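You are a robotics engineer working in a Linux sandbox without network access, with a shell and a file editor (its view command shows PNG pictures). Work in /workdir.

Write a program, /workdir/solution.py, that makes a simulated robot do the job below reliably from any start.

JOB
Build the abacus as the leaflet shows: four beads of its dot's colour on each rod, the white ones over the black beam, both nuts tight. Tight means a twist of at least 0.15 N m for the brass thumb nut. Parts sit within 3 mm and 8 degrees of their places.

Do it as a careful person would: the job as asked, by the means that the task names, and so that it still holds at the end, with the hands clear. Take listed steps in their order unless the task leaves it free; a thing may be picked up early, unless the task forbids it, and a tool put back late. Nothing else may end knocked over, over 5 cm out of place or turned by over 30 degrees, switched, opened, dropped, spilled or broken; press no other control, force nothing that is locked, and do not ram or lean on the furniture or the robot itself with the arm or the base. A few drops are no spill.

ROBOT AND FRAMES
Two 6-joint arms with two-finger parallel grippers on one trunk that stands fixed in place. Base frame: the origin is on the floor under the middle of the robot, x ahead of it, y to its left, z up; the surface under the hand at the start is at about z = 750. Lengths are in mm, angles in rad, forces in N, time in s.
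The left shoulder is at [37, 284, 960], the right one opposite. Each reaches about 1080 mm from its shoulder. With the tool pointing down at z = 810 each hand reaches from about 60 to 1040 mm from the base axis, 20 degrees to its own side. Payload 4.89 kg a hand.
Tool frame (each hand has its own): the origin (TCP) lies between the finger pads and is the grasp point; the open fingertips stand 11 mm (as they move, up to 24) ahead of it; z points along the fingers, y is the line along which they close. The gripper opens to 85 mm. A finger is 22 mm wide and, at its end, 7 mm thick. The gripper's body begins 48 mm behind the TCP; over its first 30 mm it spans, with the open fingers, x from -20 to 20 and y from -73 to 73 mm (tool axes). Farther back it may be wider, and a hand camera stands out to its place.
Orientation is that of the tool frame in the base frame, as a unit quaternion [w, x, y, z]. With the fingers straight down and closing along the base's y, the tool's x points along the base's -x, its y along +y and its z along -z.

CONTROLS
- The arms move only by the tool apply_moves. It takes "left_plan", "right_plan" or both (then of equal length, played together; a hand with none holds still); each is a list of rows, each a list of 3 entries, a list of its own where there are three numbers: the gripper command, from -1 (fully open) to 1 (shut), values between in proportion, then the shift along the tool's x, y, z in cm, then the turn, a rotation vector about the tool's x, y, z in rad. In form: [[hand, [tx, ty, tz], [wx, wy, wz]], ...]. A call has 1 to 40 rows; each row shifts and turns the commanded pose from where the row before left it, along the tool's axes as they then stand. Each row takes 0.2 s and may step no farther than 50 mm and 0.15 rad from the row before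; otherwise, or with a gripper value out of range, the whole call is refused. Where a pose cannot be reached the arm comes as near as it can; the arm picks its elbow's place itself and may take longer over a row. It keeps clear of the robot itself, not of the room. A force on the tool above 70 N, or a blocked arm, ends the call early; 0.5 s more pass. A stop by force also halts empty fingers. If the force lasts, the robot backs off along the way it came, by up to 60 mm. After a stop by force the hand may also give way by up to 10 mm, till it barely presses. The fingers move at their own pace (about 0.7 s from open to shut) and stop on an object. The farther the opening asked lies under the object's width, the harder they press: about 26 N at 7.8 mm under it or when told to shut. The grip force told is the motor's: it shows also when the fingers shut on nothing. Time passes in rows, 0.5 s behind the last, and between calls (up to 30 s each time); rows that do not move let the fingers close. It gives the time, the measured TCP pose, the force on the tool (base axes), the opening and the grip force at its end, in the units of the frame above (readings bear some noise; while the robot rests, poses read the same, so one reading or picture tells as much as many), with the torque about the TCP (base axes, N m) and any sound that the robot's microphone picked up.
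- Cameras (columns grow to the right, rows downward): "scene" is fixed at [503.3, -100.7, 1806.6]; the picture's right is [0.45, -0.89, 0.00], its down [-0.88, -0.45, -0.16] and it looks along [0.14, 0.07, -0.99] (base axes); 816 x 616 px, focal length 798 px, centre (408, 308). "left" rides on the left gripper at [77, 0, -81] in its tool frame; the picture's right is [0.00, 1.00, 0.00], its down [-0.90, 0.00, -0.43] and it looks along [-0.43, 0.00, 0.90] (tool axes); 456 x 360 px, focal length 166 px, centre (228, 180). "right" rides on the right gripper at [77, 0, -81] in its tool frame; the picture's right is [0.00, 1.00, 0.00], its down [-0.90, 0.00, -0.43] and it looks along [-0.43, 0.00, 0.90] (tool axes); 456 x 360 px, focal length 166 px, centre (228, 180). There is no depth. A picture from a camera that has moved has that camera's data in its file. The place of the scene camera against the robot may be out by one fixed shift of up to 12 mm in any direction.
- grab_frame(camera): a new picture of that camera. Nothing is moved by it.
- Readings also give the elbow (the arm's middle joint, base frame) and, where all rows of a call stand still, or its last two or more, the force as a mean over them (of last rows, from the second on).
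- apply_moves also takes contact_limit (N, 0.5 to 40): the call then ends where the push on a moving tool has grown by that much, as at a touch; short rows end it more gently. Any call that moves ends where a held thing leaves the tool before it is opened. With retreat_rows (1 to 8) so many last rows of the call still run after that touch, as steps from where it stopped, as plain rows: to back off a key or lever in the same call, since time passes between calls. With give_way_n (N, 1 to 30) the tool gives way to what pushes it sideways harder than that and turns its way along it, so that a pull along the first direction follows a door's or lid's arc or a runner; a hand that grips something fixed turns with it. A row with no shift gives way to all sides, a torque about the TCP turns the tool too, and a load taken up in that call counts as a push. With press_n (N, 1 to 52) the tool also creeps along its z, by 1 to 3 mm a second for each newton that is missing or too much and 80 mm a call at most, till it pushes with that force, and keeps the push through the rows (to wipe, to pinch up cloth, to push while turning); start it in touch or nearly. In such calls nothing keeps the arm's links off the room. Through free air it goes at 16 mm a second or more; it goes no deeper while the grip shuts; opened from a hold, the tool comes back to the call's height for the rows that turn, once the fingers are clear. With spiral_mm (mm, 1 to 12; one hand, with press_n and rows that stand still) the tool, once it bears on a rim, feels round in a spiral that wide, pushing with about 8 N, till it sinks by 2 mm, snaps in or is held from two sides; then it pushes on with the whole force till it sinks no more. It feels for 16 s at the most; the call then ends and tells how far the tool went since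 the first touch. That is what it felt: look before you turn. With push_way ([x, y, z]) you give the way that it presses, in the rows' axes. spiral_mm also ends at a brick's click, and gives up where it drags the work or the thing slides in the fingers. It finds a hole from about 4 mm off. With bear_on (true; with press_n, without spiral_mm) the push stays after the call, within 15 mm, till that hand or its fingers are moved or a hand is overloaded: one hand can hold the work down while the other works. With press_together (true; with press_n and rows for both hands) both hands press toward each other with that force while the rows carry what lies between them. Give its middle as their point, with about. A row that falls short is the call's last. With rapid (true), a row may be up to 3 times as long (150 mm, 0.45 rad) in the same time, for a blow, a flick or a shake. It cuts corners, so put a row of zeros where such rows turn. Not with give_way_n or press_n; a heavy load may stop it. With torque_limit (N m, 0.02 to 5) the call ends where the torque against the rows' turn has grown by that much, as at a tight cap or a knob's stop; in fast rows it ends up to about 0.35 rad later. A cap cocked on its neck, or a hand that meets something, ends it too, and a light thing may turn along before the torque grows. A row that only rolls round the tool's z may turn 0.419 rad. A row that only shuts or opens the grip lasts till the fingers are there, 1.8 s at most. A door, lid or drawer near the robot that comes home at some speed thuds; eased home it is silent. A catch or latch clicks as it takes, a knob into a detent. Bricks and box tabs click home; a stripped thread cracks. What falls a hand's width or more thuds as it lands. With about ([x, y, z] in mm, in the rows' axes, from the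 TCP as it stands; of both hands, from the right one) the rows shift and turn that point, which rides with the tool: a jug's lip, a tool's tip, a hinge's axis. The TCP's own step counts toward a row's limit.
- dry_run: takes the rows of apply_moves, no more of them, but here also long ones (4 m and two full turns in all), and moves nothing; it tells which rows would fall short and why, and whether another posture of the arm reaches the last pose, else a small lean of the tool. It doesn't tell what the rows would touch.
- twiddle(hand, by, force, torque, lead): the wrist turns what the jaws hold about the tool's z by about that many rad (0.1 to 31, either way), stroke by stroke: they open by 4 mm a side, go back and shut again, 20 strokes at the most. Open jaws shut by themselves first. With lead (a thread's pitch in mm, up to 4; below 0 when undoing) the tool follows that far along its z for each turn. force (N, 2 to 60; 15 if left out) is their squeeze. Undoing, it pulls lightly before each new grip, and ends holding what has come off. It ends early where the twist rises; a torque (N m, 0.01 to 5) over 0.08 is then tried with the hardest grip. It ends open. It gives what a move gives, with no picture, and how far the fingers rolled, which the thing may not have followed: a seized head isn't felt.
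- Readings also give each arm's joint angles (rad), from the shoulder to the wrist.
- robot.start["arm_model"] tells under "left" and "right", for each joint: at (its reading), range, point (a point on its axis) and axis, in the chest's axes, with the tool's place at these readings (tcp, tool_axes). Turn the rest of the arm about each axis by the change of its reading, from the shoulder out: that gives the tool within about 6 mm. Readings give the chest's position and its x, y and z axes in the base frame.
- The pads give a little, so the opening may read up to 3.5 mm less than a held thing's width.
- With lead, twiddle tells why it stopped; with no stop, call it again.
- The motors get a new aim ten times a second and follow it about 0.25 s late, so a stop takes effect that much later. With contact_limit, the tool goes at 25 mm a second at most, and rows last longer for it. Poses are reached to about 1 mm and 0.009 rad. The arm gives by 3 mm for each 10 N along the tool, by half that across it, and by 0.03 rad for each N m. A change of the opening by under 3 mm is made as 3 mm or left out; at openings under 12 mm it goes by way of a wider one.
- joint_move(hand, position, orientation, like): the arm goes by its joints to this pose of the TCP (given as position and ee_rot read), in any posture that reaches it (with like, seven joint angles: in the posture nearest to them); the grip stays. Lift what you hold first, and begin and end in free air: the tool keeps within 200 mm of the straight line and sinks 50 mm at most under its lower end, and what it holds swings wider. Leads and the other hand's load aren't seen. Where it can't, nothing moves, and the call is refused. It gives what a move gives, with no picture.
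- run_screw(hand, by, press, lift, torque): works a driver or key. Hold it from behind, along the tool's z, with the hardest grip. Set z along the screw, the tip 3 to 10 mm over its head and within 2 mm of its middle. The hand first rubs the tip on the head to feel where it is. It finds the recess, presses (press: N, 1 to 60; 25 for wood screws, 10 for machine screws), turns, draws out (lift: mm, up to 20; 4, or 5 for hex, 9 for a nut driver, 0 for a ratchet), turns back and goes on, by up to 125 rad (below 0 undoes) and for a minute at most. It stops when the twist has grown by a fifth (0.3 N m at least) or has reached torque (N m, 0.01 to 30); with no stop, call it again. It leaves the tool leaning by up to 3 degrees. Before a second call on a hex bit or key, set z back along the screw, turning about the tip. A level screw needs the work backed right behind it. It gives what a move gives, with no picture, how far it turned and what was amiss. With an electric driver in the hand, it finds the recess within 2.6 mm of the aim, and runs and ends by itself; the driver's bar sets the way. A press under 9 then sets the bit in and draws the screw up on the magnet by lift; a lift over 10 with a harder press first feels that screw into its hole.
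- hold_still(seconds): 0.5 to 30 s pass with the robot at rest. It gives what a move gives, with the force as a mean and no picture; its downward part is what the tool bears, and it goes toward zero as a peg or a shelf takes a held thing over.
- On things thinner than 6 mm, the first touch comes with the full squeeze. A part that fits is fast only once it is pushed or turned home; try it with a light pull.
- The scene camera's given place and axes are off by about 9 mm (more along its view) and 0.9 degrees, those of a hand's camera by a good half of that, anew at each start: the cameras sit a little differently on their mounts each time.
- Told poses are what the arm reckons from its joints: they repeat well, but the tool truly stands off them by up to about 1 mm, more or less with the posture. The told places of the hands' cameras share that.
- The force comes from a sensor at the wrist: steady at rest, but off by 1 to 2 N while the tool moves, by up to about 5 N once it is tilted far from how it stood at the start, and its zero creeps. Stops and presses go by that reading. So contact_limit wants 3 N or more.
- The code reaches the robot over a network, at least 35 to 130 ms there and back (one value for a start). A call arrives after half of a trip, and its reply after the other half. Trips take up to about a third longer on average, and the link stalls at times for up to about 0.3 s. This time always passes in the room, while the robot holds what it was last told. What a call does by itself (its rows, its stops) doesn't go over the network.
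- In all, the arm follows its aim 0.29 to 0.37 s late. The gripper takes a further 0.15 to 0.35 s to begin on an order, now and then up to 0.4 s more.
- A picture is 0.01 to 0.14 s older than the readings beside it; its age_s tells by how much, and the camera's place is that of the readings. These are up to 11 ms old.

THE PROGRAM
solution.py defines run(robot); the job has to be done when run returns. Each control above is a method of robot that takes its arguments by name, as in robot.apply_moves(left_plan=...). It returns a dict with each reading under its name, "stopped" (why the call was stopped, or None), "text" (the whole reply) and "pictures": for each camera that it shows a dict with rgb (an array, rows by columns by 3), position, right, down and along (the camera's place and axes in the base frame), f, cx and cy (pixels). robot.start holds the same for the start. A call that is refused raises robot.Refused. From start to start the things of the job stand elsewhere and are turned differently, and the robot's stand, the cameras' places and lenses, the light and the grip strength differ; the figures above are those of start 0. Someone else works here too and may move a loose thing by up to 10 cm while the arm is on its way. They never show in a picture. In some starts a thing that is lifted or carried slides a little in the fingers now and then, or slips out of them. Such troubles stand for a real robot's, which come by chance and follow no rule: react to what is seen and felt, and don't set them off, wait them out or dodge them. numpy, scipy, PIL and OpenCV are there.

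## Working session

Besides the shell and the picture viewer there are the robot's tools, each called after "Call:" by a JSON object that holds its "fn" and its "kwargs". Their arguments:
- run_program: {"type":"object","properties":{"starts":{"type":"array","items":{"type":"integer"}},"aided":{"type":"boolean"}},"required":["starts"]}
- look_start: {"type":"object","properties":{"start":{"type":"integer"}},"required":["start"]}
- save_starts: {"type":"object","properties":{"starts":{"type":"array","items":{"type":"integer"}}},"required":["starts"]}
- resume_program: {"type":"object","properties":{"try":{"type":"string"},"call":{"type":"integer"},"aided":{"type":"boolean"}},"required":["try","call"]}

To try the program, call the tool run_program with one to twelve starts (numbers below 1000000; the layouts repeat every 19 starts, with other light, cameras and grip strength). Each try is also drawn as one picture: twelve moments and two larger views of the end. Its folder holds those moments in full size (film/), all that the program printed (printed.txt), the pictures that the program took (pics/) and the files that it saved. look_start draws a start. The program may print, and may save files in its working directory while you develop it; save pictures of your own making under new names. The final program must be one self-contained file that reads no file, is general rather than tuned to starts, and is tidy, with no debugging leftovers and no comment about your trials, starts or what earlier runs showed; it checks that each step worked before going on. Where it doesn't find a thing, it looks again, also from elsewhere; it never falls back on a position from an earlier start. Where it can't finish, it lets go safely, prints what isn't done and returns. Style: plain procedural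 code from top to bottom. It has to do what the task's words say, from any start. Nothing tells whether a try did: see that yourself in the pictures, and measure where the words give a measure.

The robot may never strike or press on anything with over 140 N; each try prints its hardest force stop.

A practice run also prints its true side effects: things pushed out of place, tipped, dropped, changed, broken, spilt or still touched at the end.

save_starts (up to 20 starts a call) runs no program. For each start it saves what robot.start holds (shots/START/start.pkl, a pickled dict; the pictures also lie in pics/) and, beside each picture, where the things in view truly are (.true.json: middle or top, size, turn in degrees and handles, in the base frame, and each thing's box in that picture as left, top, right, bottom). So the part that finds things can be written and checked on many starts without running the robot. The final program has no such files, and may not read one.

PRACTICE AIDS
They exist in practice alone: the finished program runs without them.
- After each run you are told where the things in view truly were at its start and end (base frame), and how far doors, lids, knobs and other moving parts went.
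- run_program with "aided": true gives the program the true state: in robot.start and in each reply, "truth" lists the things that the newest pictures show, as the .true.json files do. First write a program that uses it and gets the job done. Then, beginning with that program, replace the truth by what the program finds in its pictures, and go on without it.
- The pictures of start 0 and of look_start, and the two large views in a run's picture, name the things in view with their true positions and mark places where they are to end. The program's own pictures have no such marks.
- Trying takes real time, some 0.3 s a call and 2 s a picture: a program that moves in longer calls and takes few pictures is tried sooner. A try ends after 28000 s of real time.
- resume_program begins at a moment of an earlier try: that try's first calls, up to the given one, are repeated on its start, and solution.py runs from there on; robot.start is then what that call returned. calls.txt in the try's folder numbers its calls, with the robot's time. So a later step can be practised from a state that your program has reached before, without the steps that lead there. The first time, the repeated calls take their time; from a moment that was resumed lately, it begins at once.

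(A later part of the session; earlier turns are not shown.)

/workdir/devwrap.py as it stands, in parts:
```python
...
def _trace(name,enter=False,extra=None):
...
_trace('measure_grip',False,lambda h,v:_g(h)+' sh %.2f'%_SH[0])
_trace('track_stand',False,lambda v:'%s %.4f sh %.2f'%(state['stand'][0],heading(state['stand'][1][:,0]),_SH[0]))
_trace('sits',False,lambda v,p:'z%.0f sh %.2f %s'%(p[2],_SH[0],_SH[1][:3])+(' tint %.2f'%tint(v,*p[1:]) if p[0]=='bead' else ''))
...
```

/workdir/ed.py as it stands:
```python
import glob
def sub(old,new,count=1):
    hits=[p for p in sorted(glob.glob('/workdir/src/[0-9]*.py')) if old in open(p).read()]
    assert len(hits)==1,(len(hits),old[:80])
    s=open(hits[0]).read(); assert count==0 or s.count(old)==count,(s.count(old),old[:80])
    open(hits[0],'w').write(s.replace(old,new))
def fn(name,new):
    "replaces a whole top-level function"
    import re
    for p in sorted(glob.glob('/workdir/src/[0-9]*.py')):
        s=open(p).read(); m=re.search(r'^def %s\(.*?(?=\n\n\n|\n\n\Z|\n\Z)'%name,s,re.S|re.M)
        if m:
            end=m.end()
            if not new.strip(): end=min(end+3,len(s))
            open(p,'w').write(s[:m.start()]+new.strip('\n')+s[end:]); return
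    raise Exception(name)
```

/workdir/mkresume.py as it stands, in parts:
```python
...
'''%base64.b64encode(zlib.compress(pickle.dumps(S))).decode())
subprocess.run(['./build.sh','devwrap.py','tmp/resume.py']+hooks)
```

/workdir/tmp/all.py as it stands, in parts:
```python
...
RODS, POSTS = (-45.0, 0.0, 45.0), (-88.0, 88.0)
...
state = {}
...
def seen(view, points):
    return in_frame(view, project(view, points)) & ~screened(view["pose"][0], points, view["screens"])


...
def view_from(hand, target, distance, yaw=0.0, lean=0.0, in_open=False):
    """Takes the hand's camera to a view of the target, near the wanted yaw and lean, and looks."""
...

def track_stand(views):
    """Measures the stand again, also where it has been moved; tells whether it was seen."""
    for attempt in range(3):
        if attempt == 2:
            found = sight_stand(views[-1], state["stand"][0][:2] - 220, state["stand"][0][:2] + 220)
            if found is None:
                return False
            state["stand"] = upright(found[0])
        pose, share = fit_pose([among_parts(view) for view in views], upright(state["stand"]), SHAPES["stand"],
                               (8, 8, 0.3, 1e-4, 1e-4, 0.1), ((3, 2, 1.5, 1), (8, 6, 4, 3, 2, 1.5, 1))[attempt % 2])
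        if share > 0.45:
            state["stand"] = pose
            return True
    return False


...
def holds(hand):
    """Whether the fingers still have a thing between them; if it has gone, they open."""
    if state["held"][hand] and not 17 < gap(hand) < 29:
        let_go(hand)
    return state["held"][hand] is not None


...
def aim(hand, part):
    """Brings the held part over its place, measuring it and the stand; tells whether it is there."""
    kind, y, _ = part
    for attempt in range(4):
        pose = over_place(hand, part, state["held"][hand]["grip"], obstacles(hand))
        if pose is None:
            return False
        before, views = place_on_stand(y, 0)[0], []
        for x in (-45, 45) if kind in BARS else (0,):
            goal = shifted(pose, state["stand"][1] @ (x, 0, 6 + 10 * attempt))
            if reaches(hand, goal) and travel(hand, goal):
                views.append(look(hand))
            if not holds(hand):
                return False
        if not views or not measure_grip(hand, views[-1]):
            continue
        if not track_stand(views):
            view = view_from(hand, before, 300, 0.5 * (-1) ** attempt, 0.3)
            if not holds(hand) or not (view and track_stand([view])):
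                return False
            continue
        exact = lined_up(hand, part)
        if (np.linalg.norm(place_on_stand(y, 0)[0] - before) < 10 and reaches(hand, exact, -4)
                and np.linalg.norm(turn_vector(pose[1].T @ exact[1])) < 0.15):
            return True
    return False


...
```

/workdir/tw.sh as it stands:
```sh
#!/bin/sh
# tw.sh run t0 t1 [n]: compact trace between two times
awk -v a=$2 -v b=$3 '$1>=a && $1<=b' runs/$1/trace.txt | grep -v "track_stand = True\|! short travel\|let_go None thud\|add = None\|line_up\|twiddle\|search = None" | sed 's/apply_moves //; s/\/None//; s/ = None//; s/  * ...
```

View /workdir/tmp/a.png

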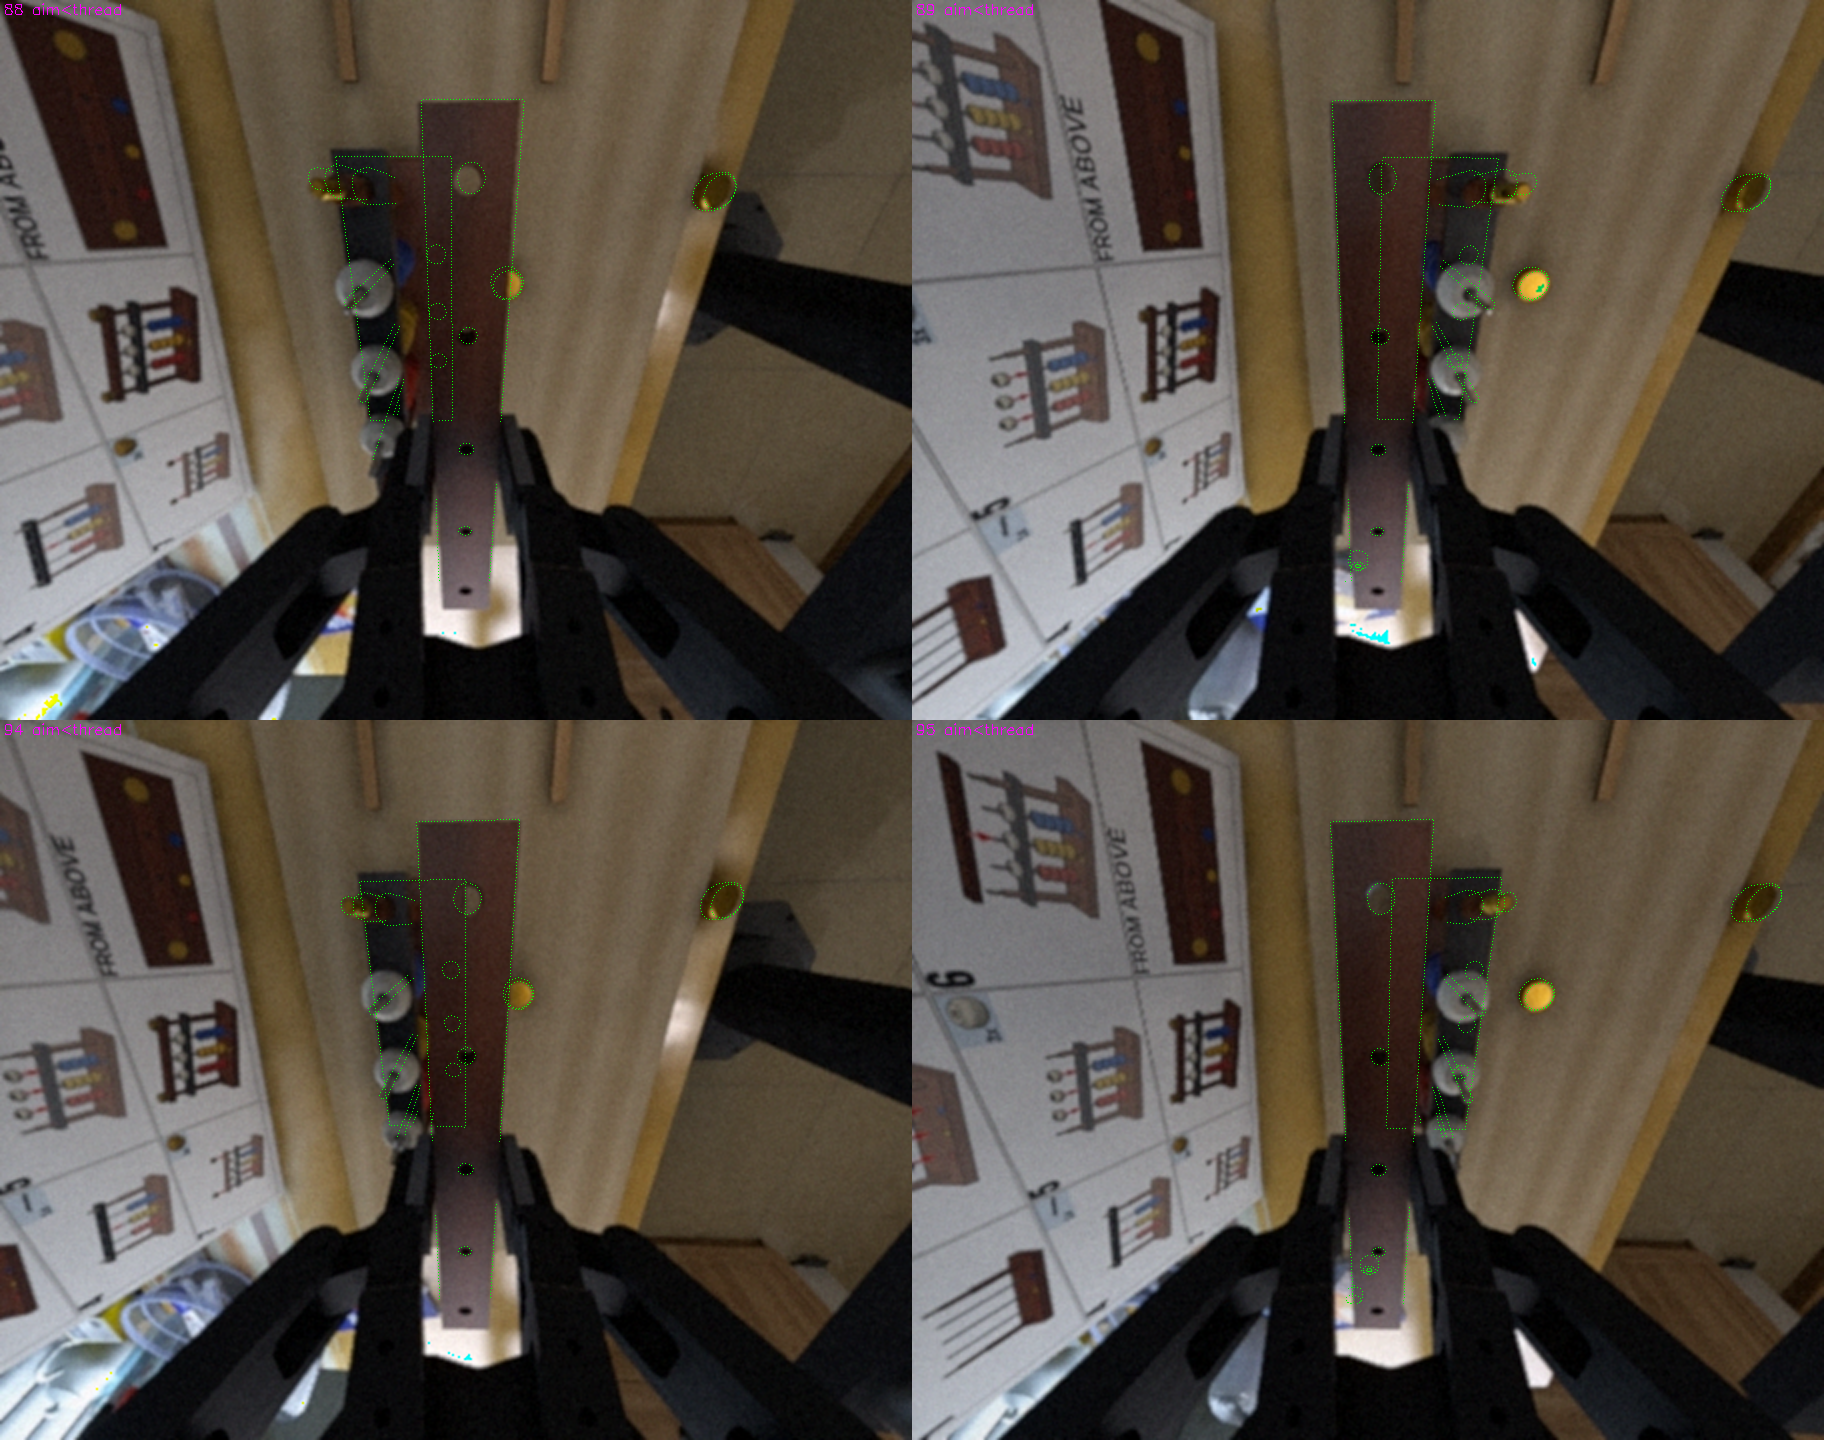

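```bash
cd /workdir; cat > tmp/e7.py <<'E'
from ed import *
sub('''def track_stand(views):
    """Measures the stand again, also where it has been moved; tells whether it was seen."""''','''def track_stand(views, least=0.45):
    """Measures the stand again, also where it has been moved; tells whether it was seen clearly enough."""''')
sub('''        if share > 0.45:
            state["stand"] = pose
''','''        if share > least:
            state["stand"] = pose
''')
sub('''    """Brings the held part over its place, measuring it and the stand; tells whether it is there."""
    kind, y, _ = part
''','''    """Brings the held part over its place, measuring it and the stand; tells whether it is there.
    If the part hides too much of the stand, that is measured from farther off and then only confirmed."""
    kind, y, _ = part
    least = 0.45
''')
sub('''        if not track_stand(views):
            view = view_from(hand, before, 300, 0.5 * (-1) ** attempt, 0.3)
            if not holds(hand) or not (view and track_stand([view])):
                return False
            continue
''','''        if not track_stand(views, least):
            view = view_from(hand, before, 300, 0.5 * (-1) ** attempt, 0.3)
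            if not holds(hand) or not (view and track_stand([view])):
                return False
            least = 0.33
            continue
''')
s=open('devwrap.py').read()
s=s.replace("_trace('track_stand',False,lambda v:","_trace('track_stand',False,lambda v,*a:")
open('devwrap.py','w').write(s)
E
PYTHONPATH=. python3 tmp/e7.py
cat > tmp/hook2.py <<'E'

_sits0=sits
def sits(v,p):
    return _sits0(v,p) and p!=('bead',RODS[0],8.0)
def _STOP(p): return p==('bead',RODS[1],8.0)
E
grep "add> " runs/032_start83/trace.txt | sed -n '1p;17p'; python3 mkresume.py 032_start83 $(grep "add> " runs/032_start83/trace.txt | head -1 | awk '{print substr($2,2)}') tmp/hook2.py
```

```text
    55 c36 p16  add> ('bead', -45.0, 8.0) blue
   694 c416 p85  add> ('top bar', 0.0, 130.0)
1936 solution.py
032_start83 36 55.0 add (('bead', -45.0, 8.0), 'blue')
```

```bash
cd /workdir && ls && cat build.sh && wc -l src/* && ls runs | tail -15
```

```text
__pycache__
anom.sh
body.py
build.sh
dev.py
devwrap.py
ed.py
ev1.py
ev2.py
exp1.py
lib0.py
meas1.py
meas2.py
meas3.py
meas4.py
mkresume.py
mont.py
pics
runs
shots
solution.py
src
src_v1
src_v2
src_v3
src_v4
src_v5
src_v6
src_v7
start0
t1.py
t10.py
t11.py
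t12.py
t13.py
t14.py
t15.py
t16.py
t17.py
t18.py
t19.py
t2.py
t20.py
t21.py
t22.py
t23.py
t24.py
t25.py
t26.py
t27.py
t28.py
t3.py
t30.py
t31.py
t32.py
t33.py
t34.py
t35.py
t36.py
t37.py
t38.py
t39.py
t4.py
t40.py
t41.py
t42.py
t5.py
t6.py
t7.py
t8.py
t9.py
tmp
tr.sh
tw.sh
v.py
vis0.py
z.py
#!/bin/sh
cd /workdir; cat src/[0-9]*.py "$@" > solution.py; python3 -m py_compile solution.py && wc -l solution.py
  142 src/10_head.py
  168 src/20_pictures.py
  146 src/30_outline.py
  279 src/40_motion.py
  231 src/50_survey.py
  195 src/55_measure.py
  222 src/60_handle.py
  450 src/70_build.py
 1833 total
028_start85
028_start86
028_start88
028_start91
028_start93
032_start125
032_start130
032_start134
032_start137
032_start143
032_start147
032_start152
032_start153
032_start157
032_start83
```

Call:
{"fn": "resume_program", "kwargs": {"try": "032_start83", "call": 36}}

```text
start 83: the program ran to its end; ended at 196 s after 81 calls; force stops 0; side effects: none; picture: runs/033_start83/film.png
truly, at the start (base frame, mm): red abacus bead middle [530.0, 204.0, 762.0], turned 66.0 degrees; yellow abacus bead middle [765.0, 31.0, 767.0], turned 149.0 degrees; blue abacus bead middle [653.0, 248.0, 758.0], turned 54.0 degrees; red abacus bead middle [691.0, 59.0, 767.0], turned 2.0 degrees; yellow abacus bead middle [543.0, -76.0, 767.0], turned 77.0 degrees; blue abacus bead middle [686.0, -59.0, 767.0], turned -143.0 degrees; red abacus bead middle [751.0, 136.0, 767.0], turned -94.0 degrees; yellow abacus bead middle [592.0, -86.0, 767.0], turned -132.0 degrees; blue abacus bead middle [684.0, 106.0, 767.0], turned -15.0 degrees; red abacus bead middle [552.0, 118.0, 767.0], turned 89.0 degrees; yellow abacus bead middle [685.0, -199.0, 767.0], turned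 -131.0 degrees; blue abacus bead middle [636.0, -241.0, 767.0], turned -171.0 degrees; white abacus bead middle [671.0, 5.0, 767.0], turned 76.0 degrees; white abacus bead middle [832.0, -57.0, 767.0], turned -70.0 degrees; white abacus bead middle [854.0, 51.0, 767.0], turned 135.0 degrees; black abacus beam middle [770.0, -298.0, 771.0], turned -2.0 degrees
truly, at the end (base frame, mm): red abacus bead middle [530.0, 204.0, 762.0], turned 66.0 degrees; yellow abacus bead middle [760.0, -119.0, 785.0], turned -131.0 degrees; blue abacus bead middle [760.0, -164.0, 785.0], turned 24.0 degrees; red abacus bead middle [691.0, 59.0, 767.0], turned 2.0 degrees; yellow abacus bead middle [543.0, -76.0, 767.0], turned 77.0 degrees; blue abacus bead middle [760.0, -165.0, 801.0], turned -160.0 degrees; red abacus bead middle [751.0, 136.0, 767.0], turned -94.0 degrees; yellow abacus bead middle [592.0, -86.0, 767.0], turned -132.0 degrees; blue abacus bead middle [684.0, 106.0, 767.0], turned -15.0 degrees; red abacus bead middle [552.0, 118.0, 767.0], turned 89.0 degrees; yellow abacus bead middle [685.0, -199.0, 767.0], turned -131.0 degrees; blue abacus bead middle [636.0, -241.0, 767.0], turned -171.0 degrees; white abacus bead middle [671.0, 5.0, 767.0], turned 76.0 degrees; white abacus bead middle [832.0, -57.0, 767.0], turned -70.0 degrees; white abacus bead middle [854.0, 51.0, 767.0], turned 135.0 degrees; black abacus beam middle [770.0, -298.0, 771.0], turned -2.0 degrees
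dev stop
real 239
```

```bash
cd /workdir && ./tw.sh 033_start83 0 400 2>/dev/null | cut -c1-170 | tail -40; cp -r src src_v8; ./build.sh; awk 'length>120' solution.py | wc -l; python3 -m pyflakes solution.py 2>&1 | head
```

```text
 56 c0 p-1 add>
 56 c0 p-1 take> bead/blue@[652.3 248.9 758. ] t0 s1.27
 61 c3 p0 remeasure = 1.06 bead/blue@[654.3 248.5 758. ] t0 s1.27 last 0.90
 63 c5 p1 remeasure = 0.92 bead/blue@[654.1 248.3 757.9] t0 s1.27 last 0.82
 72 c11 p1 take = left left [6.13 0. 19.23] lean 8.2 roll 0.0 gap 25.5 R[-0. -8. -0.]
 80 c14 p2 measure_grip = True left [5.75 -0.84 19.18] lean 8.3 roll -0.1 gap 25.5 sh 0.67
 92 c23 p3 sits = False z24 sh 0.12 [0.23 -0.12 2.16] tint -0.36
 92 c23 p3 sits = True z8 sh 0.67 [-0.06 0.11 -0.1 ] tint 0.85
 94 c25 p4 sits = False z24 sh 0.14 [-0.15 -0.03 -0.63] tint -0.24
 94 c25 p4 sits = True z8 sh 0.66 [-0.03 0.05 -0.32] tint 0.85
 102 c28 p5 sits = False z24 sh 0.17 [0.11 -0.03 0.95] tint -0.39
 102 c28 p5 sits = True z8 sh 0.63 [-0.02 0.24 -0.16] tint 0.81
 104 c30 p6 sits = False z24 sh 0.14 [-0.24 -0.09 -1.47] tint -0.11
 104 c30 p6 sits = True z8 sh 0.47 [0.04 -0.01 0.2 ] tint 0.85
 108 c32 p7 survey be1.21 to1.13 re1.26 bl1.25 bl1.30 re1.26 bl1.28 re1.23 nu1.06 ye1.24 re0.76 nu1.13 ye1.08 ye1.24 ye1.13 re0.40
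 108 c32 p7 take> bead/blue@[685.3 -59.8 767. ] t0 s1.25
 125 c36 p8 remeasure = 0.92 bead/blue@[686.3 -60. 767. ] t0 s1.25 last 0.76
 127 c38 p9 remeasure = 0.84 bead/blue@[686.5 -59.8 767. ] t0 s1.25 last 0.73
 137 c45 p9 take = right right [0.22 0. 16.45] lean -0.2 roll 0.0 gap 25.5 R[-0. 0. -15.]
 141 c47 p10 measure_grip = True right [-0.07 0.09 16.34] lean 0.3 roll 0.1 gap 25.5 sh 0.64
 155 c58 p11 sits = True z24 sh 0.46 [0.03 -0.23 0.3 ] tint 0.85
 155 c58 p11 add>
 155 c58 p11 take> bead/yellow@[764.8 31. 767. ] t0 s1.24
 160 c61 p12 remeasure = 0.73 bead/yellow@[765.7 29.3 767. ] t0 s1.24 last 0.58
 166 c63 p13 remeasure = 0.65 bead/yellow@[766.1 30.3 766.9] t0 s1.24 last 0.64
 176 c68 p13 take = right right [5.9 0. 19.56] lean 16.0 roll 0.0 gap 25.2 R[-11. -11. -45.]
 181 c70 p14 measure_grip = True right [5.48 0.01 19.17] lean 15.9 roll -0.0 gap 25.2 sh 0.68
 192 c79 p15 sits = False z24 sh 0.15 [0.11 -0.12 0.9 ] tint 0.19
 192 c79 p15 sits = True z8 sh 0.61 [0.06 0.46 0.64] tint 0.84

1833 solution.py
0
python3.13: No module named pyflakes
```

```bash
cd /workdir && cat src/10_head.py src/20_pictures.py src/30_outline.py
```

```text
"""Builds the abacus: coloured beads, black beam, white beads, top bar, two thumb nuts.

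Things are found in the scene picture, measured by fitting their outlines to the hand
cameras' pictures, and checked again after each step. Lengths are in mm, angles in rad.
A pose is a pair (position, rotation matrix) in the robot's base frame.
"""
import functools
import itertools

import cv2
import numpy as np
from scipy.ndimage import maximum_filter
from scipy.optimize import least_squares
from scipy.spatial.transform import Rotation

HANDS = ("left", "right")
CAMERAS = HANDS + ("scene",)
UP = np.array([0.0, 0.0, 1.0])
DOWN = np.diag([-1.0, 1.0, -1.0])
TABLE_Z, BOARD_Z, PLATE_Z = 750.0, 759.0, 777.0

# The work board in its own frame, with its two rests for the bars.
BOARD = ((-165, -320, -9), (165, 320, 0))
RESTS = (((-50, -285, 0), (-40, -155, 7)), ((80, -285, 0), (90, -155, 7)))
# Until the leaflet is measured, the hands keep off all that lies farther behind the board than this.
LEAFLET_GAP = 25

# The stand's own frame lies on its plate at the foot of the middle rod; y runs along
# the rods, and the dots lie on the side of -x.
PLATE = (39.3, 108.9, 18.0)
RODS, POSTS = (-45.0, 0.0, 45.0), (-88.0, 88.0)
ROD_TOP, SHOULDER, POST_TOP, STUD_TOP = 134.0, 80.0, 124.0, 145.0
UPRIGHTS = np.array([(0, y, top - down) for ys, top in ((RODS, ROD_TOP), (POSTS, STUD_TOP))
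                     for y in ys for down in range(0, 130, 8)])
DOT_X, DOT_R = -27.8, 7.0
BAR = (12.0, 104.0, 6.0)
BEAD_PROFILE = ((8.5, -8.0), (12.8, -3.9), (12.8, 3.9), (8.5, 8.0))
NUT_HEAD = ((12.6, -5.0), (12.6, 3.8), (11.1, 5.5))
NUT_COLLAR = ((8.2, -10.0), (8.2, -5.0))
COLOURS = ("red", "yellow", "blue")
EXTENTS = {"bead": ((-13, -13, -8), (13, 13, 8)), "nut": ((-13, -13, -10), (13, 13, 5.5)),
           "beam": ((-12, -104, -6), BAR), "top bar": ((-12, -104, -6), BAR)}
BARS = ("beam", "top bar")
COUNTS = {"bead": 15, "beam": 1, "top bar": 1, "nut": 2}
LOOK_ALIKE = {("bead", "yellow"), ("nut", None)}
# The tilts at which a bead or nut that does not lie flat is sought, each in so many directions.
TILTS = ((0.35, 6), (0.8, 10), (1.2, 12), (np.pi / 2, 16))

# Heights of a held part's middle over the plate: clear of the tips, and where it is let go.
HOVER = {"bead": ROD_TOP + 12, "beam": STUD_TOP + 10, "top bar": STUD_TOP + 10, "nut": STUD_TOP + 14}
RELEASE = {"bead": ROD_TOP - 18, "beam": SHOULDER + 7, "top bar": POST_TOP + 7, "nut": STUD_TOP + 5}
# How far below its hover a part is surely on.
ENGAGED = {"bead": 14.0, "beam": 19.0, "top bar": 19.0, "nut": 6.0}
NUT_TORQUE = 0.25

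# Ways to hold a thing, best first: how far off the pads' middle, how far the fingertips pass
# the thing's middle, and the room they need. In a pinch they rest on what is in their way.
GRIPS = [(x, depth, 2.2) for x, depth in ((0, 6), (0, 5), (6, 5), (6, 4), (0, 4), (6, 3), (0, 3), (9, 2.5),
                                          (0, 2), (0, 1), (8, 1))]
PINCHES = [(0, depth, -1.5) for depth in range(4, -4, -1)]
OPEN, POST_OPEN, RISE = 38, 28, 40.0
CARRY_Z = BOARD_Z + 52

# The arm: its wrist behind the TCP, its links, and the camera's place in the tool frame.
WRIST, LINK_RADIUS = 242.0, 58.0
CAMERA = np.array([76.9, 0.0, -81.5])
TURN_STEP = np.radians(0.5)

state = {}


class GiveUp(Exception):
    """A step cannot be finished."""


# ---------------------------------------------------------------- geometry

def turn(vector):
    return cv2.Rodrigues(np.asarray(vector, float))[0]


def turn_vector(R):
    return Rotation.from_matrix(R).as_rotvec()


def spin(angle):
    return turn(UP * angle)


def unit(v):
    return v / max(np.linalg.norm(v), 1e-9)


def wrap(angle):
    return (angle + np.pi) % (2 * np.pi) - np.pi


def heading(v):
    return np.arctan2(v[1], v[0])


def angle_between(a, b):
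    return np.arccos(np.clip(unit(a) @ unit(b), -1, 1))


def swing(a, b):
    """The shortest turn that takes direction a to direction b."""
    axis = np.cross(a, b)
    if np.linalg.norm(axis) < 1e-9:
        axis = np.cross(a, [0.6, 0.8, 0.01])
    return turn(unit(axis) * angle_between(a, b))


def apply(pose, points):
    return np.asarray(points, float) @ pose[1].T + pose[0]


def chain(a, b):
    return apply(a, b[0]), a[1] @ b[1]


def invert(pose):
    return -pose[0] @ pose[1], pose[1].T


def shifted(pose, by):
    return pose[0] + by, pose[1]


def circle(r, z, x=0.0, y=0.0):
    a = np.arange(40) * np.pi / 20
    return np.stack([x + r * np.cos(a), y + r * np.sin(a), np.full(40, float(z))], 1)


def lathe(profile, x=0.0, y=0.0):
    return np.vstack([circle(r, z, x, y) for r, z in profile])


def corners(low, high):
    return np.array(list(itertools.product(*zip(low, high))), float)


# ---------------------------------------------------------------- pictures

def gain_for(picture):
    """The factor that brings a dim camera's pictures up to the usual brightness."""
    return float(np.clip(165 / np.percentile(np.mean(picture["rgb"], 2), 95), 1, 2))


def make_view(picture, gain, offset, mount):
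    """A picture with its camera; offset corrects the arm's reading, mount the camera's seat."""
    axes = np.array([picture["right"], picture["down"], picture["along"]], float).T
    left, _, right = np.linalg.svd(axes)
    rgb = gain * np.asarray(picture["rgb"], np.float32)
    view = {"told": (picture["position"] + offset, left @ right), "f": picture["f"],
            "centre": np.array([picture["cx"], picture["cy"]]) - 0.5,
            "rgb": rgb, "light": 255 * (rgb / 255) ** 2.2}
    return remount(view, mount)


def remount(view, mount):
    return dict(view, pose=chain(view["told"], (mount[:3], turn(mount[3:6]))))


def project(view, points):
    local = (np.asarray(points, float) - view["pose"][0]) @ view["pose"][1]
    return local[..., :2] / np.maximum(local[..., 2:], 1.0) * view["f"] + view["centre"]


def in_frame(view, pixels, margin=3):
    height, width = view["rgb"].shape[:2]
    return np.all((pixels > margin) & (pixels < (width - 1 - margin, height - 1 - margin)), -1)


def sample(image, pixels, kind=cv2.INTER_LINEAR):
    pixels = np.clip(pixels, -10, 2000).astype(np.float32)
    return cv2.remap(image, pixels[..., 0], pixels[..., 1], kind, borderMode=cv2.BORDER_REPLICATE)


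def screened(eye, points, boxes):
    """Which points are hidden from the eye by any of the boxes (pose, low, high)."""
    hidden = np.zeros(points.shape[:-1], bool)
    for pose, low, high in boxes:
        start = (eye - pose[0]) @ pose[1]
        way = (points - eye) @ pose[1]
        way = np.where(np.abs(way) < 1e-6, 1e-6, way)
        a, b = (np.array(low) - start) / way, (np.array(high) - start) / way
        enter, leave = np.minimum(a, b).max(-1), np.maximum(a, b).min(-1)
        hidden |= (enter < leave) & (enter < 1) & (leave > 0)
    return hidden


def seen(view, points):
    return in_frame(view, project(view, points)) & ~screened(view["pose"][0], points, view["screens"])


def tones(rgb):
    """Redness, yellowness and brightness as logarithms, which shade only shifts."""
    log = np.log(np.maximum(rgb, 0) + 10.0)
    return np.stack([log[..., 0] - log[..., 1], log[..., 1] - log[..., 2], log.mean(-1)], -1)


def tones_at(view, points):
    return tones(sample(view["rgb"], project(view, points)[None])[0])


def plan_view(view, low, high, z, step):
    """The picture laid onto the level z: its grid of places, tones and what is in sight."""
    x, y = np.meshgrid(np.arange(low[0], high[0], step), np.arange(low[1], high[1], step), indexing="ij")
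    grid = np.stack([x, y, np.full(x.shape, float(z))], -1)
    return grid, tones(sample(view["rgb"], project(view, grid))), seen(view, grid)


def patch_mean(image, step, inside):
    """The mean round each pixel over the patch where inside(x, y) holds."""
    reach = int(125 / step)
    x, y = np.mgrid[-reach:reach + 1, -reach:reach + 1] * step
    kernel = inside(x, y).astype(np.float32)
    cut = reach - int(np.abs(np.argwhere(kernel) - reach).max())
    kernel = kernel[cut:len(kernel) - cut, cut:len(kernel) - cut]
    return cv2.filter2D(image.astype(np.float32), -1, kernel / kernel.sum(), borderType=cv2.BORDER_REPLICATE)


def ring(inner, outer, sector=None):
    def inside(x, y):
        r = np.hypot(x, y)
        wedge = sector is None or np.abs(wrap(np.arctan2(y, x) - sector)) <= np.pi / 8
        return (r >= inner) & (r <= outer) & wedge
    return inside


def peaks(score, size, least, count):
    found = np.argwhere((score == maximum_filter(score, size)) & (score > least))
    return sorted(map(tuple, found), key=lambda at: -score[at])[:count]


# ---------------------------------------------------------------- finding things roughly

def spot_stand(view, low, high):
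    """Rows of three dots on reddish wood, best first: (the stand's pose, its rods' colours)."""
    grid, tone, sight = plan_view(view, low, high, PLATE_Z, 1.0)
    rim = patch_mean(tone, 1.0, ring(8.5, 10.5))
    d = patch_mean(tone, 1.0, ring(0, 5)) - rim
    scores = {"red": np.minimum(d[..., 0], d[..., 2] + 0.2), "yellow": np.minimum(d[..., 1], d[..., 2]),
              "blue": -(d[..., 0] + d[..., 1]) / 2}
    spots = [[(name, grid[at], min(scores[name][at], 0.5))
              for at in peaks(scores[name] * sight * (rim[..., 0] > 0.05), 9, 0.06, 25)] for name in COLOURS]
    wood = [[x, y, 0] for x in (-12, 0, 25) for y in (-68, -22, 22, 68)]
    found = []
    for a, b in itertools.product(spots[0], spots[1]):
        if np.linalg.norm(a[1] - b[1]) > np.ptp(RODS) + 8:
            continue
        for c in spots[2]:
            for row in ((a, b, c), (b, a, c), (a, c, b)):
                names, places, values = zip(*row)
                way = places[2] - places[0]
                if abs(np.linalg.norm(way) - np.ptp(RODS)) > 7 or np.linalg.norm(places[0] + way / 2 - places[1]) > 3:
                    continue
                for sign in (1, -1):
                    R = spin(heading(sign * way) - np.pi / 2)
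                    pose = (np.mean(places, 0) - R[:, 0] * DOT_X, R)
                    redness = np.median(tones_at(view, apply(pose, wood))[:, 0])
                    found.append((sum(values) * np.clip(redness, 0.02, 0.4), pose, names[::sign]))
    return [(pose, names) for _, pose, names in sorted(found, key=lambda spot: -spot[0])[:6]]


def spot_round(view, low, high):
    """Spots of a bead's size that differ from what is round them, best first: (score, place)."""
    step, found = 1.5, []
    grid, tone, sight = plan_view(view, low, high, BOARD_Z + 8, step)
    a, b, bright = tone[..., 0], tone[..., 1], tone[..., 2]
    sectors = np.arange(8) * np.pi / 4
    for hue in (a - 0.5 * np.maximum(b - 0.5, 0), -(a + b) / 1.5, b, 0.7 * (bright - (a + 2 * b) / 3)):
        inner = np.sort([patch_mean(hue, step, ring(3, 10, s)) for s in sectors], 0)
        outer = np.sort([patch_mean(hue, step, ring(17, 22, s)) for s in sectors], 0)
        score = (inner[1:5].mean(0) - outer[4:7].mean(0)) * sight
        for i, j in peaks(score, 15, 0.14, 30):
            near = np.s_[max(i - 5, 0):i + 6, max(j - 5, 0):j + 6]
            found.append((score[i, j], grid[near][score[near] > 0.8 * score[i, j]].mean(0)))
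    best = []
    for score, place in sorted(found, key=lambda spot: -spot[0]):
        if all(np.linalg.norm(place - kept) > 17 for _, kept in best):
            best.append((score, place))
    return best


def spot_bars(view, low, high, kind):
    """Strips of a bar's size and colour, best first: (score, pose)."""
    step, found = 3.0, []
    tone = tones(view["rgb"])
    hue = tone[..., 0] - 0.3 * tone[..., 2] if kind == "top bar" else -0.5 * tone[..., 2] - tone[..., 0]
    middle = np.append((np.array(low) + high) / 2, BOARD_Z + 10)
    reach = np.linalg.norm(np.array(high) - low) / 2 + BAR[1] + 30
    square = np.stack(np.meshgrid(*[np.arange(-reach, reach, step)] * 2, [0.0], indexing="ij"), -1)[:, :, 0]
    for yaw in np.radians(np.arange(-90, 90, 4)):
        grid = apply((middle, spin(yaw)), square)
        patches = cv2.blur(sample(hue, project(view, grid)), (7, 5))
        ridge = patches - np.maximum(np.roll(patches, 7, 0), np.roll(patches, -7, 0))
        parts = np.sort([np.roll(ridge, k, 1) for k in range(-31, 32, 7)], 0)
        beyond = np.maximum(np.roll(ridge, 39, 1), 0) + np.maximum(np.roll(ridge, -39, 1), 0)
        score = (parts.mean(0) + parts[2]) / 2 - 0.1 * beyond
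        score *= np.all((grid[..., :2] > low) & (grid[..., :2] < high), -1)
        found += [(score[at], (grid[at], spin(yaw))) for at in peaks(score, 11, 0.06, 3)]
    best = []
    for score, pose in sorted(found, key=lambda spot: -spot[0]):
        if seen(view, pose[0][None])[0] and all(np.linalg.norm(pose[0] - kept[0]) > 35 for _, kept in best):
            best.append((score, pose))
    return best[:3]


# ---------------------------------------------------------------- measuring by outlines

def piece(points, face=0, above=-999.0, behind=False, dark=False, weight=1.0):
    """A convex piece of a shape. With face it is a flat mark seen from that side of z only;
    with behind it counts only where it stands out from the shape's first piece."""
    return {"points": points, "face": face, "above": above, "behind": behind, "dark": dark, "weight": weight}


def bead_shape():
    pieces = [piece(lathe(BEAD_PROFILE))]
    for face in (1, -1):
        pieces.append(piece(circle(3.4, 8 * face), face, dark=True, weight=2.0))
        pieces.append(piece(circle(8.5, 8 * face), face, weight=0.5))
    return pieces


def nut_shape():
    return [piece(lathe(NUT_HEAD)), piece(circle(*NUT_HEAD[-1]), 1), piece(lathe(NUT_COLLAR), behind=True),
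            piece(circle(*NUT_COLLAR[0]), -1, weight=0.5), piece(circle(3.0, NUT_COLLAR[0][1]), -1, dark=True)]


def bar_shape(post_hole):
    pieces = [piece(corners(-np.array(BAR), BAR))]
    holes = [(y, 2.75) for y in RODS] + [(y, post_hole) for y in POSTS]
    for face, (y, r) in itertools.product((1, -1), holes):
        pieces.append(piece(circle(r, BAR[2] * face, 0, y), face, weight=2.0))
    return pieces


def stand_shape():
    pieces = [piece(corners((-PLATE[0], -PLATE[1], -PLATE[2]), (PLATE[0], PLATE[1], -0.5)))]
    for y in RODS:
        pieces.append(piece(circle(DOT_R, 0, DOT_X, y), 1, weight=2.0))
        pieces.append(piece(lathe(((2, 0), (2, ROD_TOP - 2), (1, ROD_TOP)), 0, y), above=30, weight=0.5))
    for y in POSTS:
        for r, low, high in ((8, 0, SHOULDER), (5.5, SHOULDER, POST_TOP), (3, POST_TOP, STUD_TOP)):
            pieces.append(piece(lathe(((r, low), (r, high)), 0, y), above=low + 6))
    return pieces


SHAPES = {"bead": bead_shape(), "beam": bar_shape(6.0), "top bar": bar_shape(3.5), "stand": stand_shape(),
          "nut": nut_shape(), "board": [piece(corners(*BOARD))]}


def outline(view, pose, shape):
    """Points of the shape's outline that are in sight, with normals, weights and darkness."""
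    eye, border = apply(invert(pose), view["pose"][0]), None
    found = [(np.zeros((0, 3)), np.zeros((0, 2)), np.zeros(0), np.zeros(0, bool))]
    for part in shape:
        points = part["points"]
        depth = (apply(pose, points) - view["pose"][0]) @ view["pose"][1][:, 2]
        if depth.min() < 15 or (part["face"] and part["face"] * unit(eye - points.mean(0))[2] < 0.25):
            continue
        pixels = project(view, apply(pose, points))
        a = cv2.convexHull(pixels.astype(np.float32), returnPoints=False)[:, 0]
        b = np.roll(a, -1)
        sides = pixels[b] - pixels[a]
        lengths = np.linalg.norm(sides, axis=1) + 1e-9
        ends = np.cumsum(lengths)
        count = int(np.clip(ends[-1] / 1.5, 12, 400))
        along = (np.arange(count) + 0.5) * ends[-1] / count
        k = np.searchsorted(ends, along)
        t = 1 - (ends[k] - along) / lengths[k]
        t = t / depth[b[k]] / ((1 - t) / depth[a[k]] + t / depth[b[k]])
        local = points[a[k]] + (points[b[k]] - points[a[k]]) * t[:, None]
        normals = np.stack([sides[k, 1], -sides[k, 0]], 1) / lengths[k, None]
        keep = (local[:, 2] > part["above"]) & seen(view, apply(pose, local))
        if part is shape[0]:
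            border = (pixels[a[k]], normals)
        elif part["behind"] and border:
            keep &= np.sum((project(view, apply(pose, local))[:, None] - border[0]) * border[1], 2).max(1) > 0.7
        found.append((local[keep], normals[keep], np.full(keep.sum(), part["weight"]),
                      np.full(keep.sum(), part["dark"])))
    return [np.concatenate(column) for column in zip(*found)]


def edges(view, pixels, normals, dark, width):
    """How far along each normal the nearest clear edge lies, and how clear it is (0 to 1)."""
    taps = np.arange(-width - 1.25, width + 1.3, 0.25)
    lines = pixels[:, None] + normals[:, None] * taps[None, :, None]
    offsets, rows = taps[3:-3], np.arange(len(pixels))

    def slope(image):
        values = sample(image, lines, cv2.INTER_CUBIC)
        change = values[:, 6:] - values[:, :-6]
        return np.linalg.norm(change, axis=2) * (~dark[:, None] | (change.sum(2) > 0))

    strength, fine = slope(view["rgb"]), slope(view["light"])
    k = np.argmax(strength * np.exp(-0.5 * (offsets / width) ** 2), 1)
    clear = np.clip((strength[rows, k] - 6) / 25, 0, 1)
    for _ in range(3):
        k = np.clip(k, 1, len(offsets) - 2)
        k = k - 1 + np.argmax([fine[rows, k - 1], fine[rows, k], fine[rows, k + 1]], 0)
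    clear *= (k > 0) & (k < len(offsets) - 1)
    k = np.clip(k, 1, len(offsets) - 2)
    a, b, c = fine[rows, k - 1], fine[rows, k], fine[rows, k + 1]
    return offsets[k] + 0.25 * np.clip(0.5 * (a - c) / np.minimum(a - 2 * b + c, -1e-6), -1, 1), clear


def fit(arrange, spread, shape, widths=(3, 2, 1.5, 1)):
    """Fits a shape to pictures. arrange(x) gives pairs of a view and the shape's pose in it; x is zero
    within about spread, and edges are sought within each of the widths (pixels) in turn.
    Gives x and the share of the outline that met an edge."""
    spread = np.asarray(spread, float)
    x = np.zeros(len(spread))
    for width in widths:
        matches, weights, clears = [], [], []
        for index, (view, pose) in enumerate(arrange(x)):
            local, normals, weight, dark = outline(view, pose, shape)
            if len(local):
                pixels = project(view, apply(pose, local))
                offsets, clear = edges(view, pixels, normals, dark, width)
                matches.append((index, local, normals, pixels + normals * offsets[:, None]))
                weights.append(weight)
                clears.append(clear)
        if sum(map(len, weights)) < 20:
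            return x, 0.0
        weight, clear = np.concatenate(weights), np.concatenate(clears)

        def misses(values):
            pairs = arrange(values)
            return np.concatenate([np.sum((project(pairs[i][0], apply(pairs[i][1], local)) - goal) * normals, 1)
                                   for i, local, normals, goal in matches])

        miss = misses(x)
        slopes = np.stack([(misses(x + 1e-3 * step) - miss) * 1e3 for step in np.diag(spread)], 1)
        step = np.zeros(len(x))
        for scale in np.geomspace(width, 0.3 * width, 6):
            trust = weight * clear / (1 + ((miss + slopes @ step) / scale) ** 2)
            step = -np.linalg.solve(slopes.T @ (slopes * trust[:, None]) + np.eye(len(x)),
                                    slopes.T @ (trust * miss) + x / spread)
        x = x + step * spread
    share = np.average(clear * np.exp(-0.5 * ((miss + slopes @ step) / 0.5) ** 2), weights=weight)
    return x, share


def nudged(pose, x):
    return pose[0] + x[:3], turn(x[3:6]) @ pose[1]


def fit_pose(views, pose, shape, spread, widths=(3, 2, 1.5, 1)):
    """The pose that fits best near the given one; spread is for its shifts and turns."""
    x, share = fit(lambda x: [(view, nudged(pose, x)) for view in views], spread, shape, widths)
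    return nudged(pose, x), share
```

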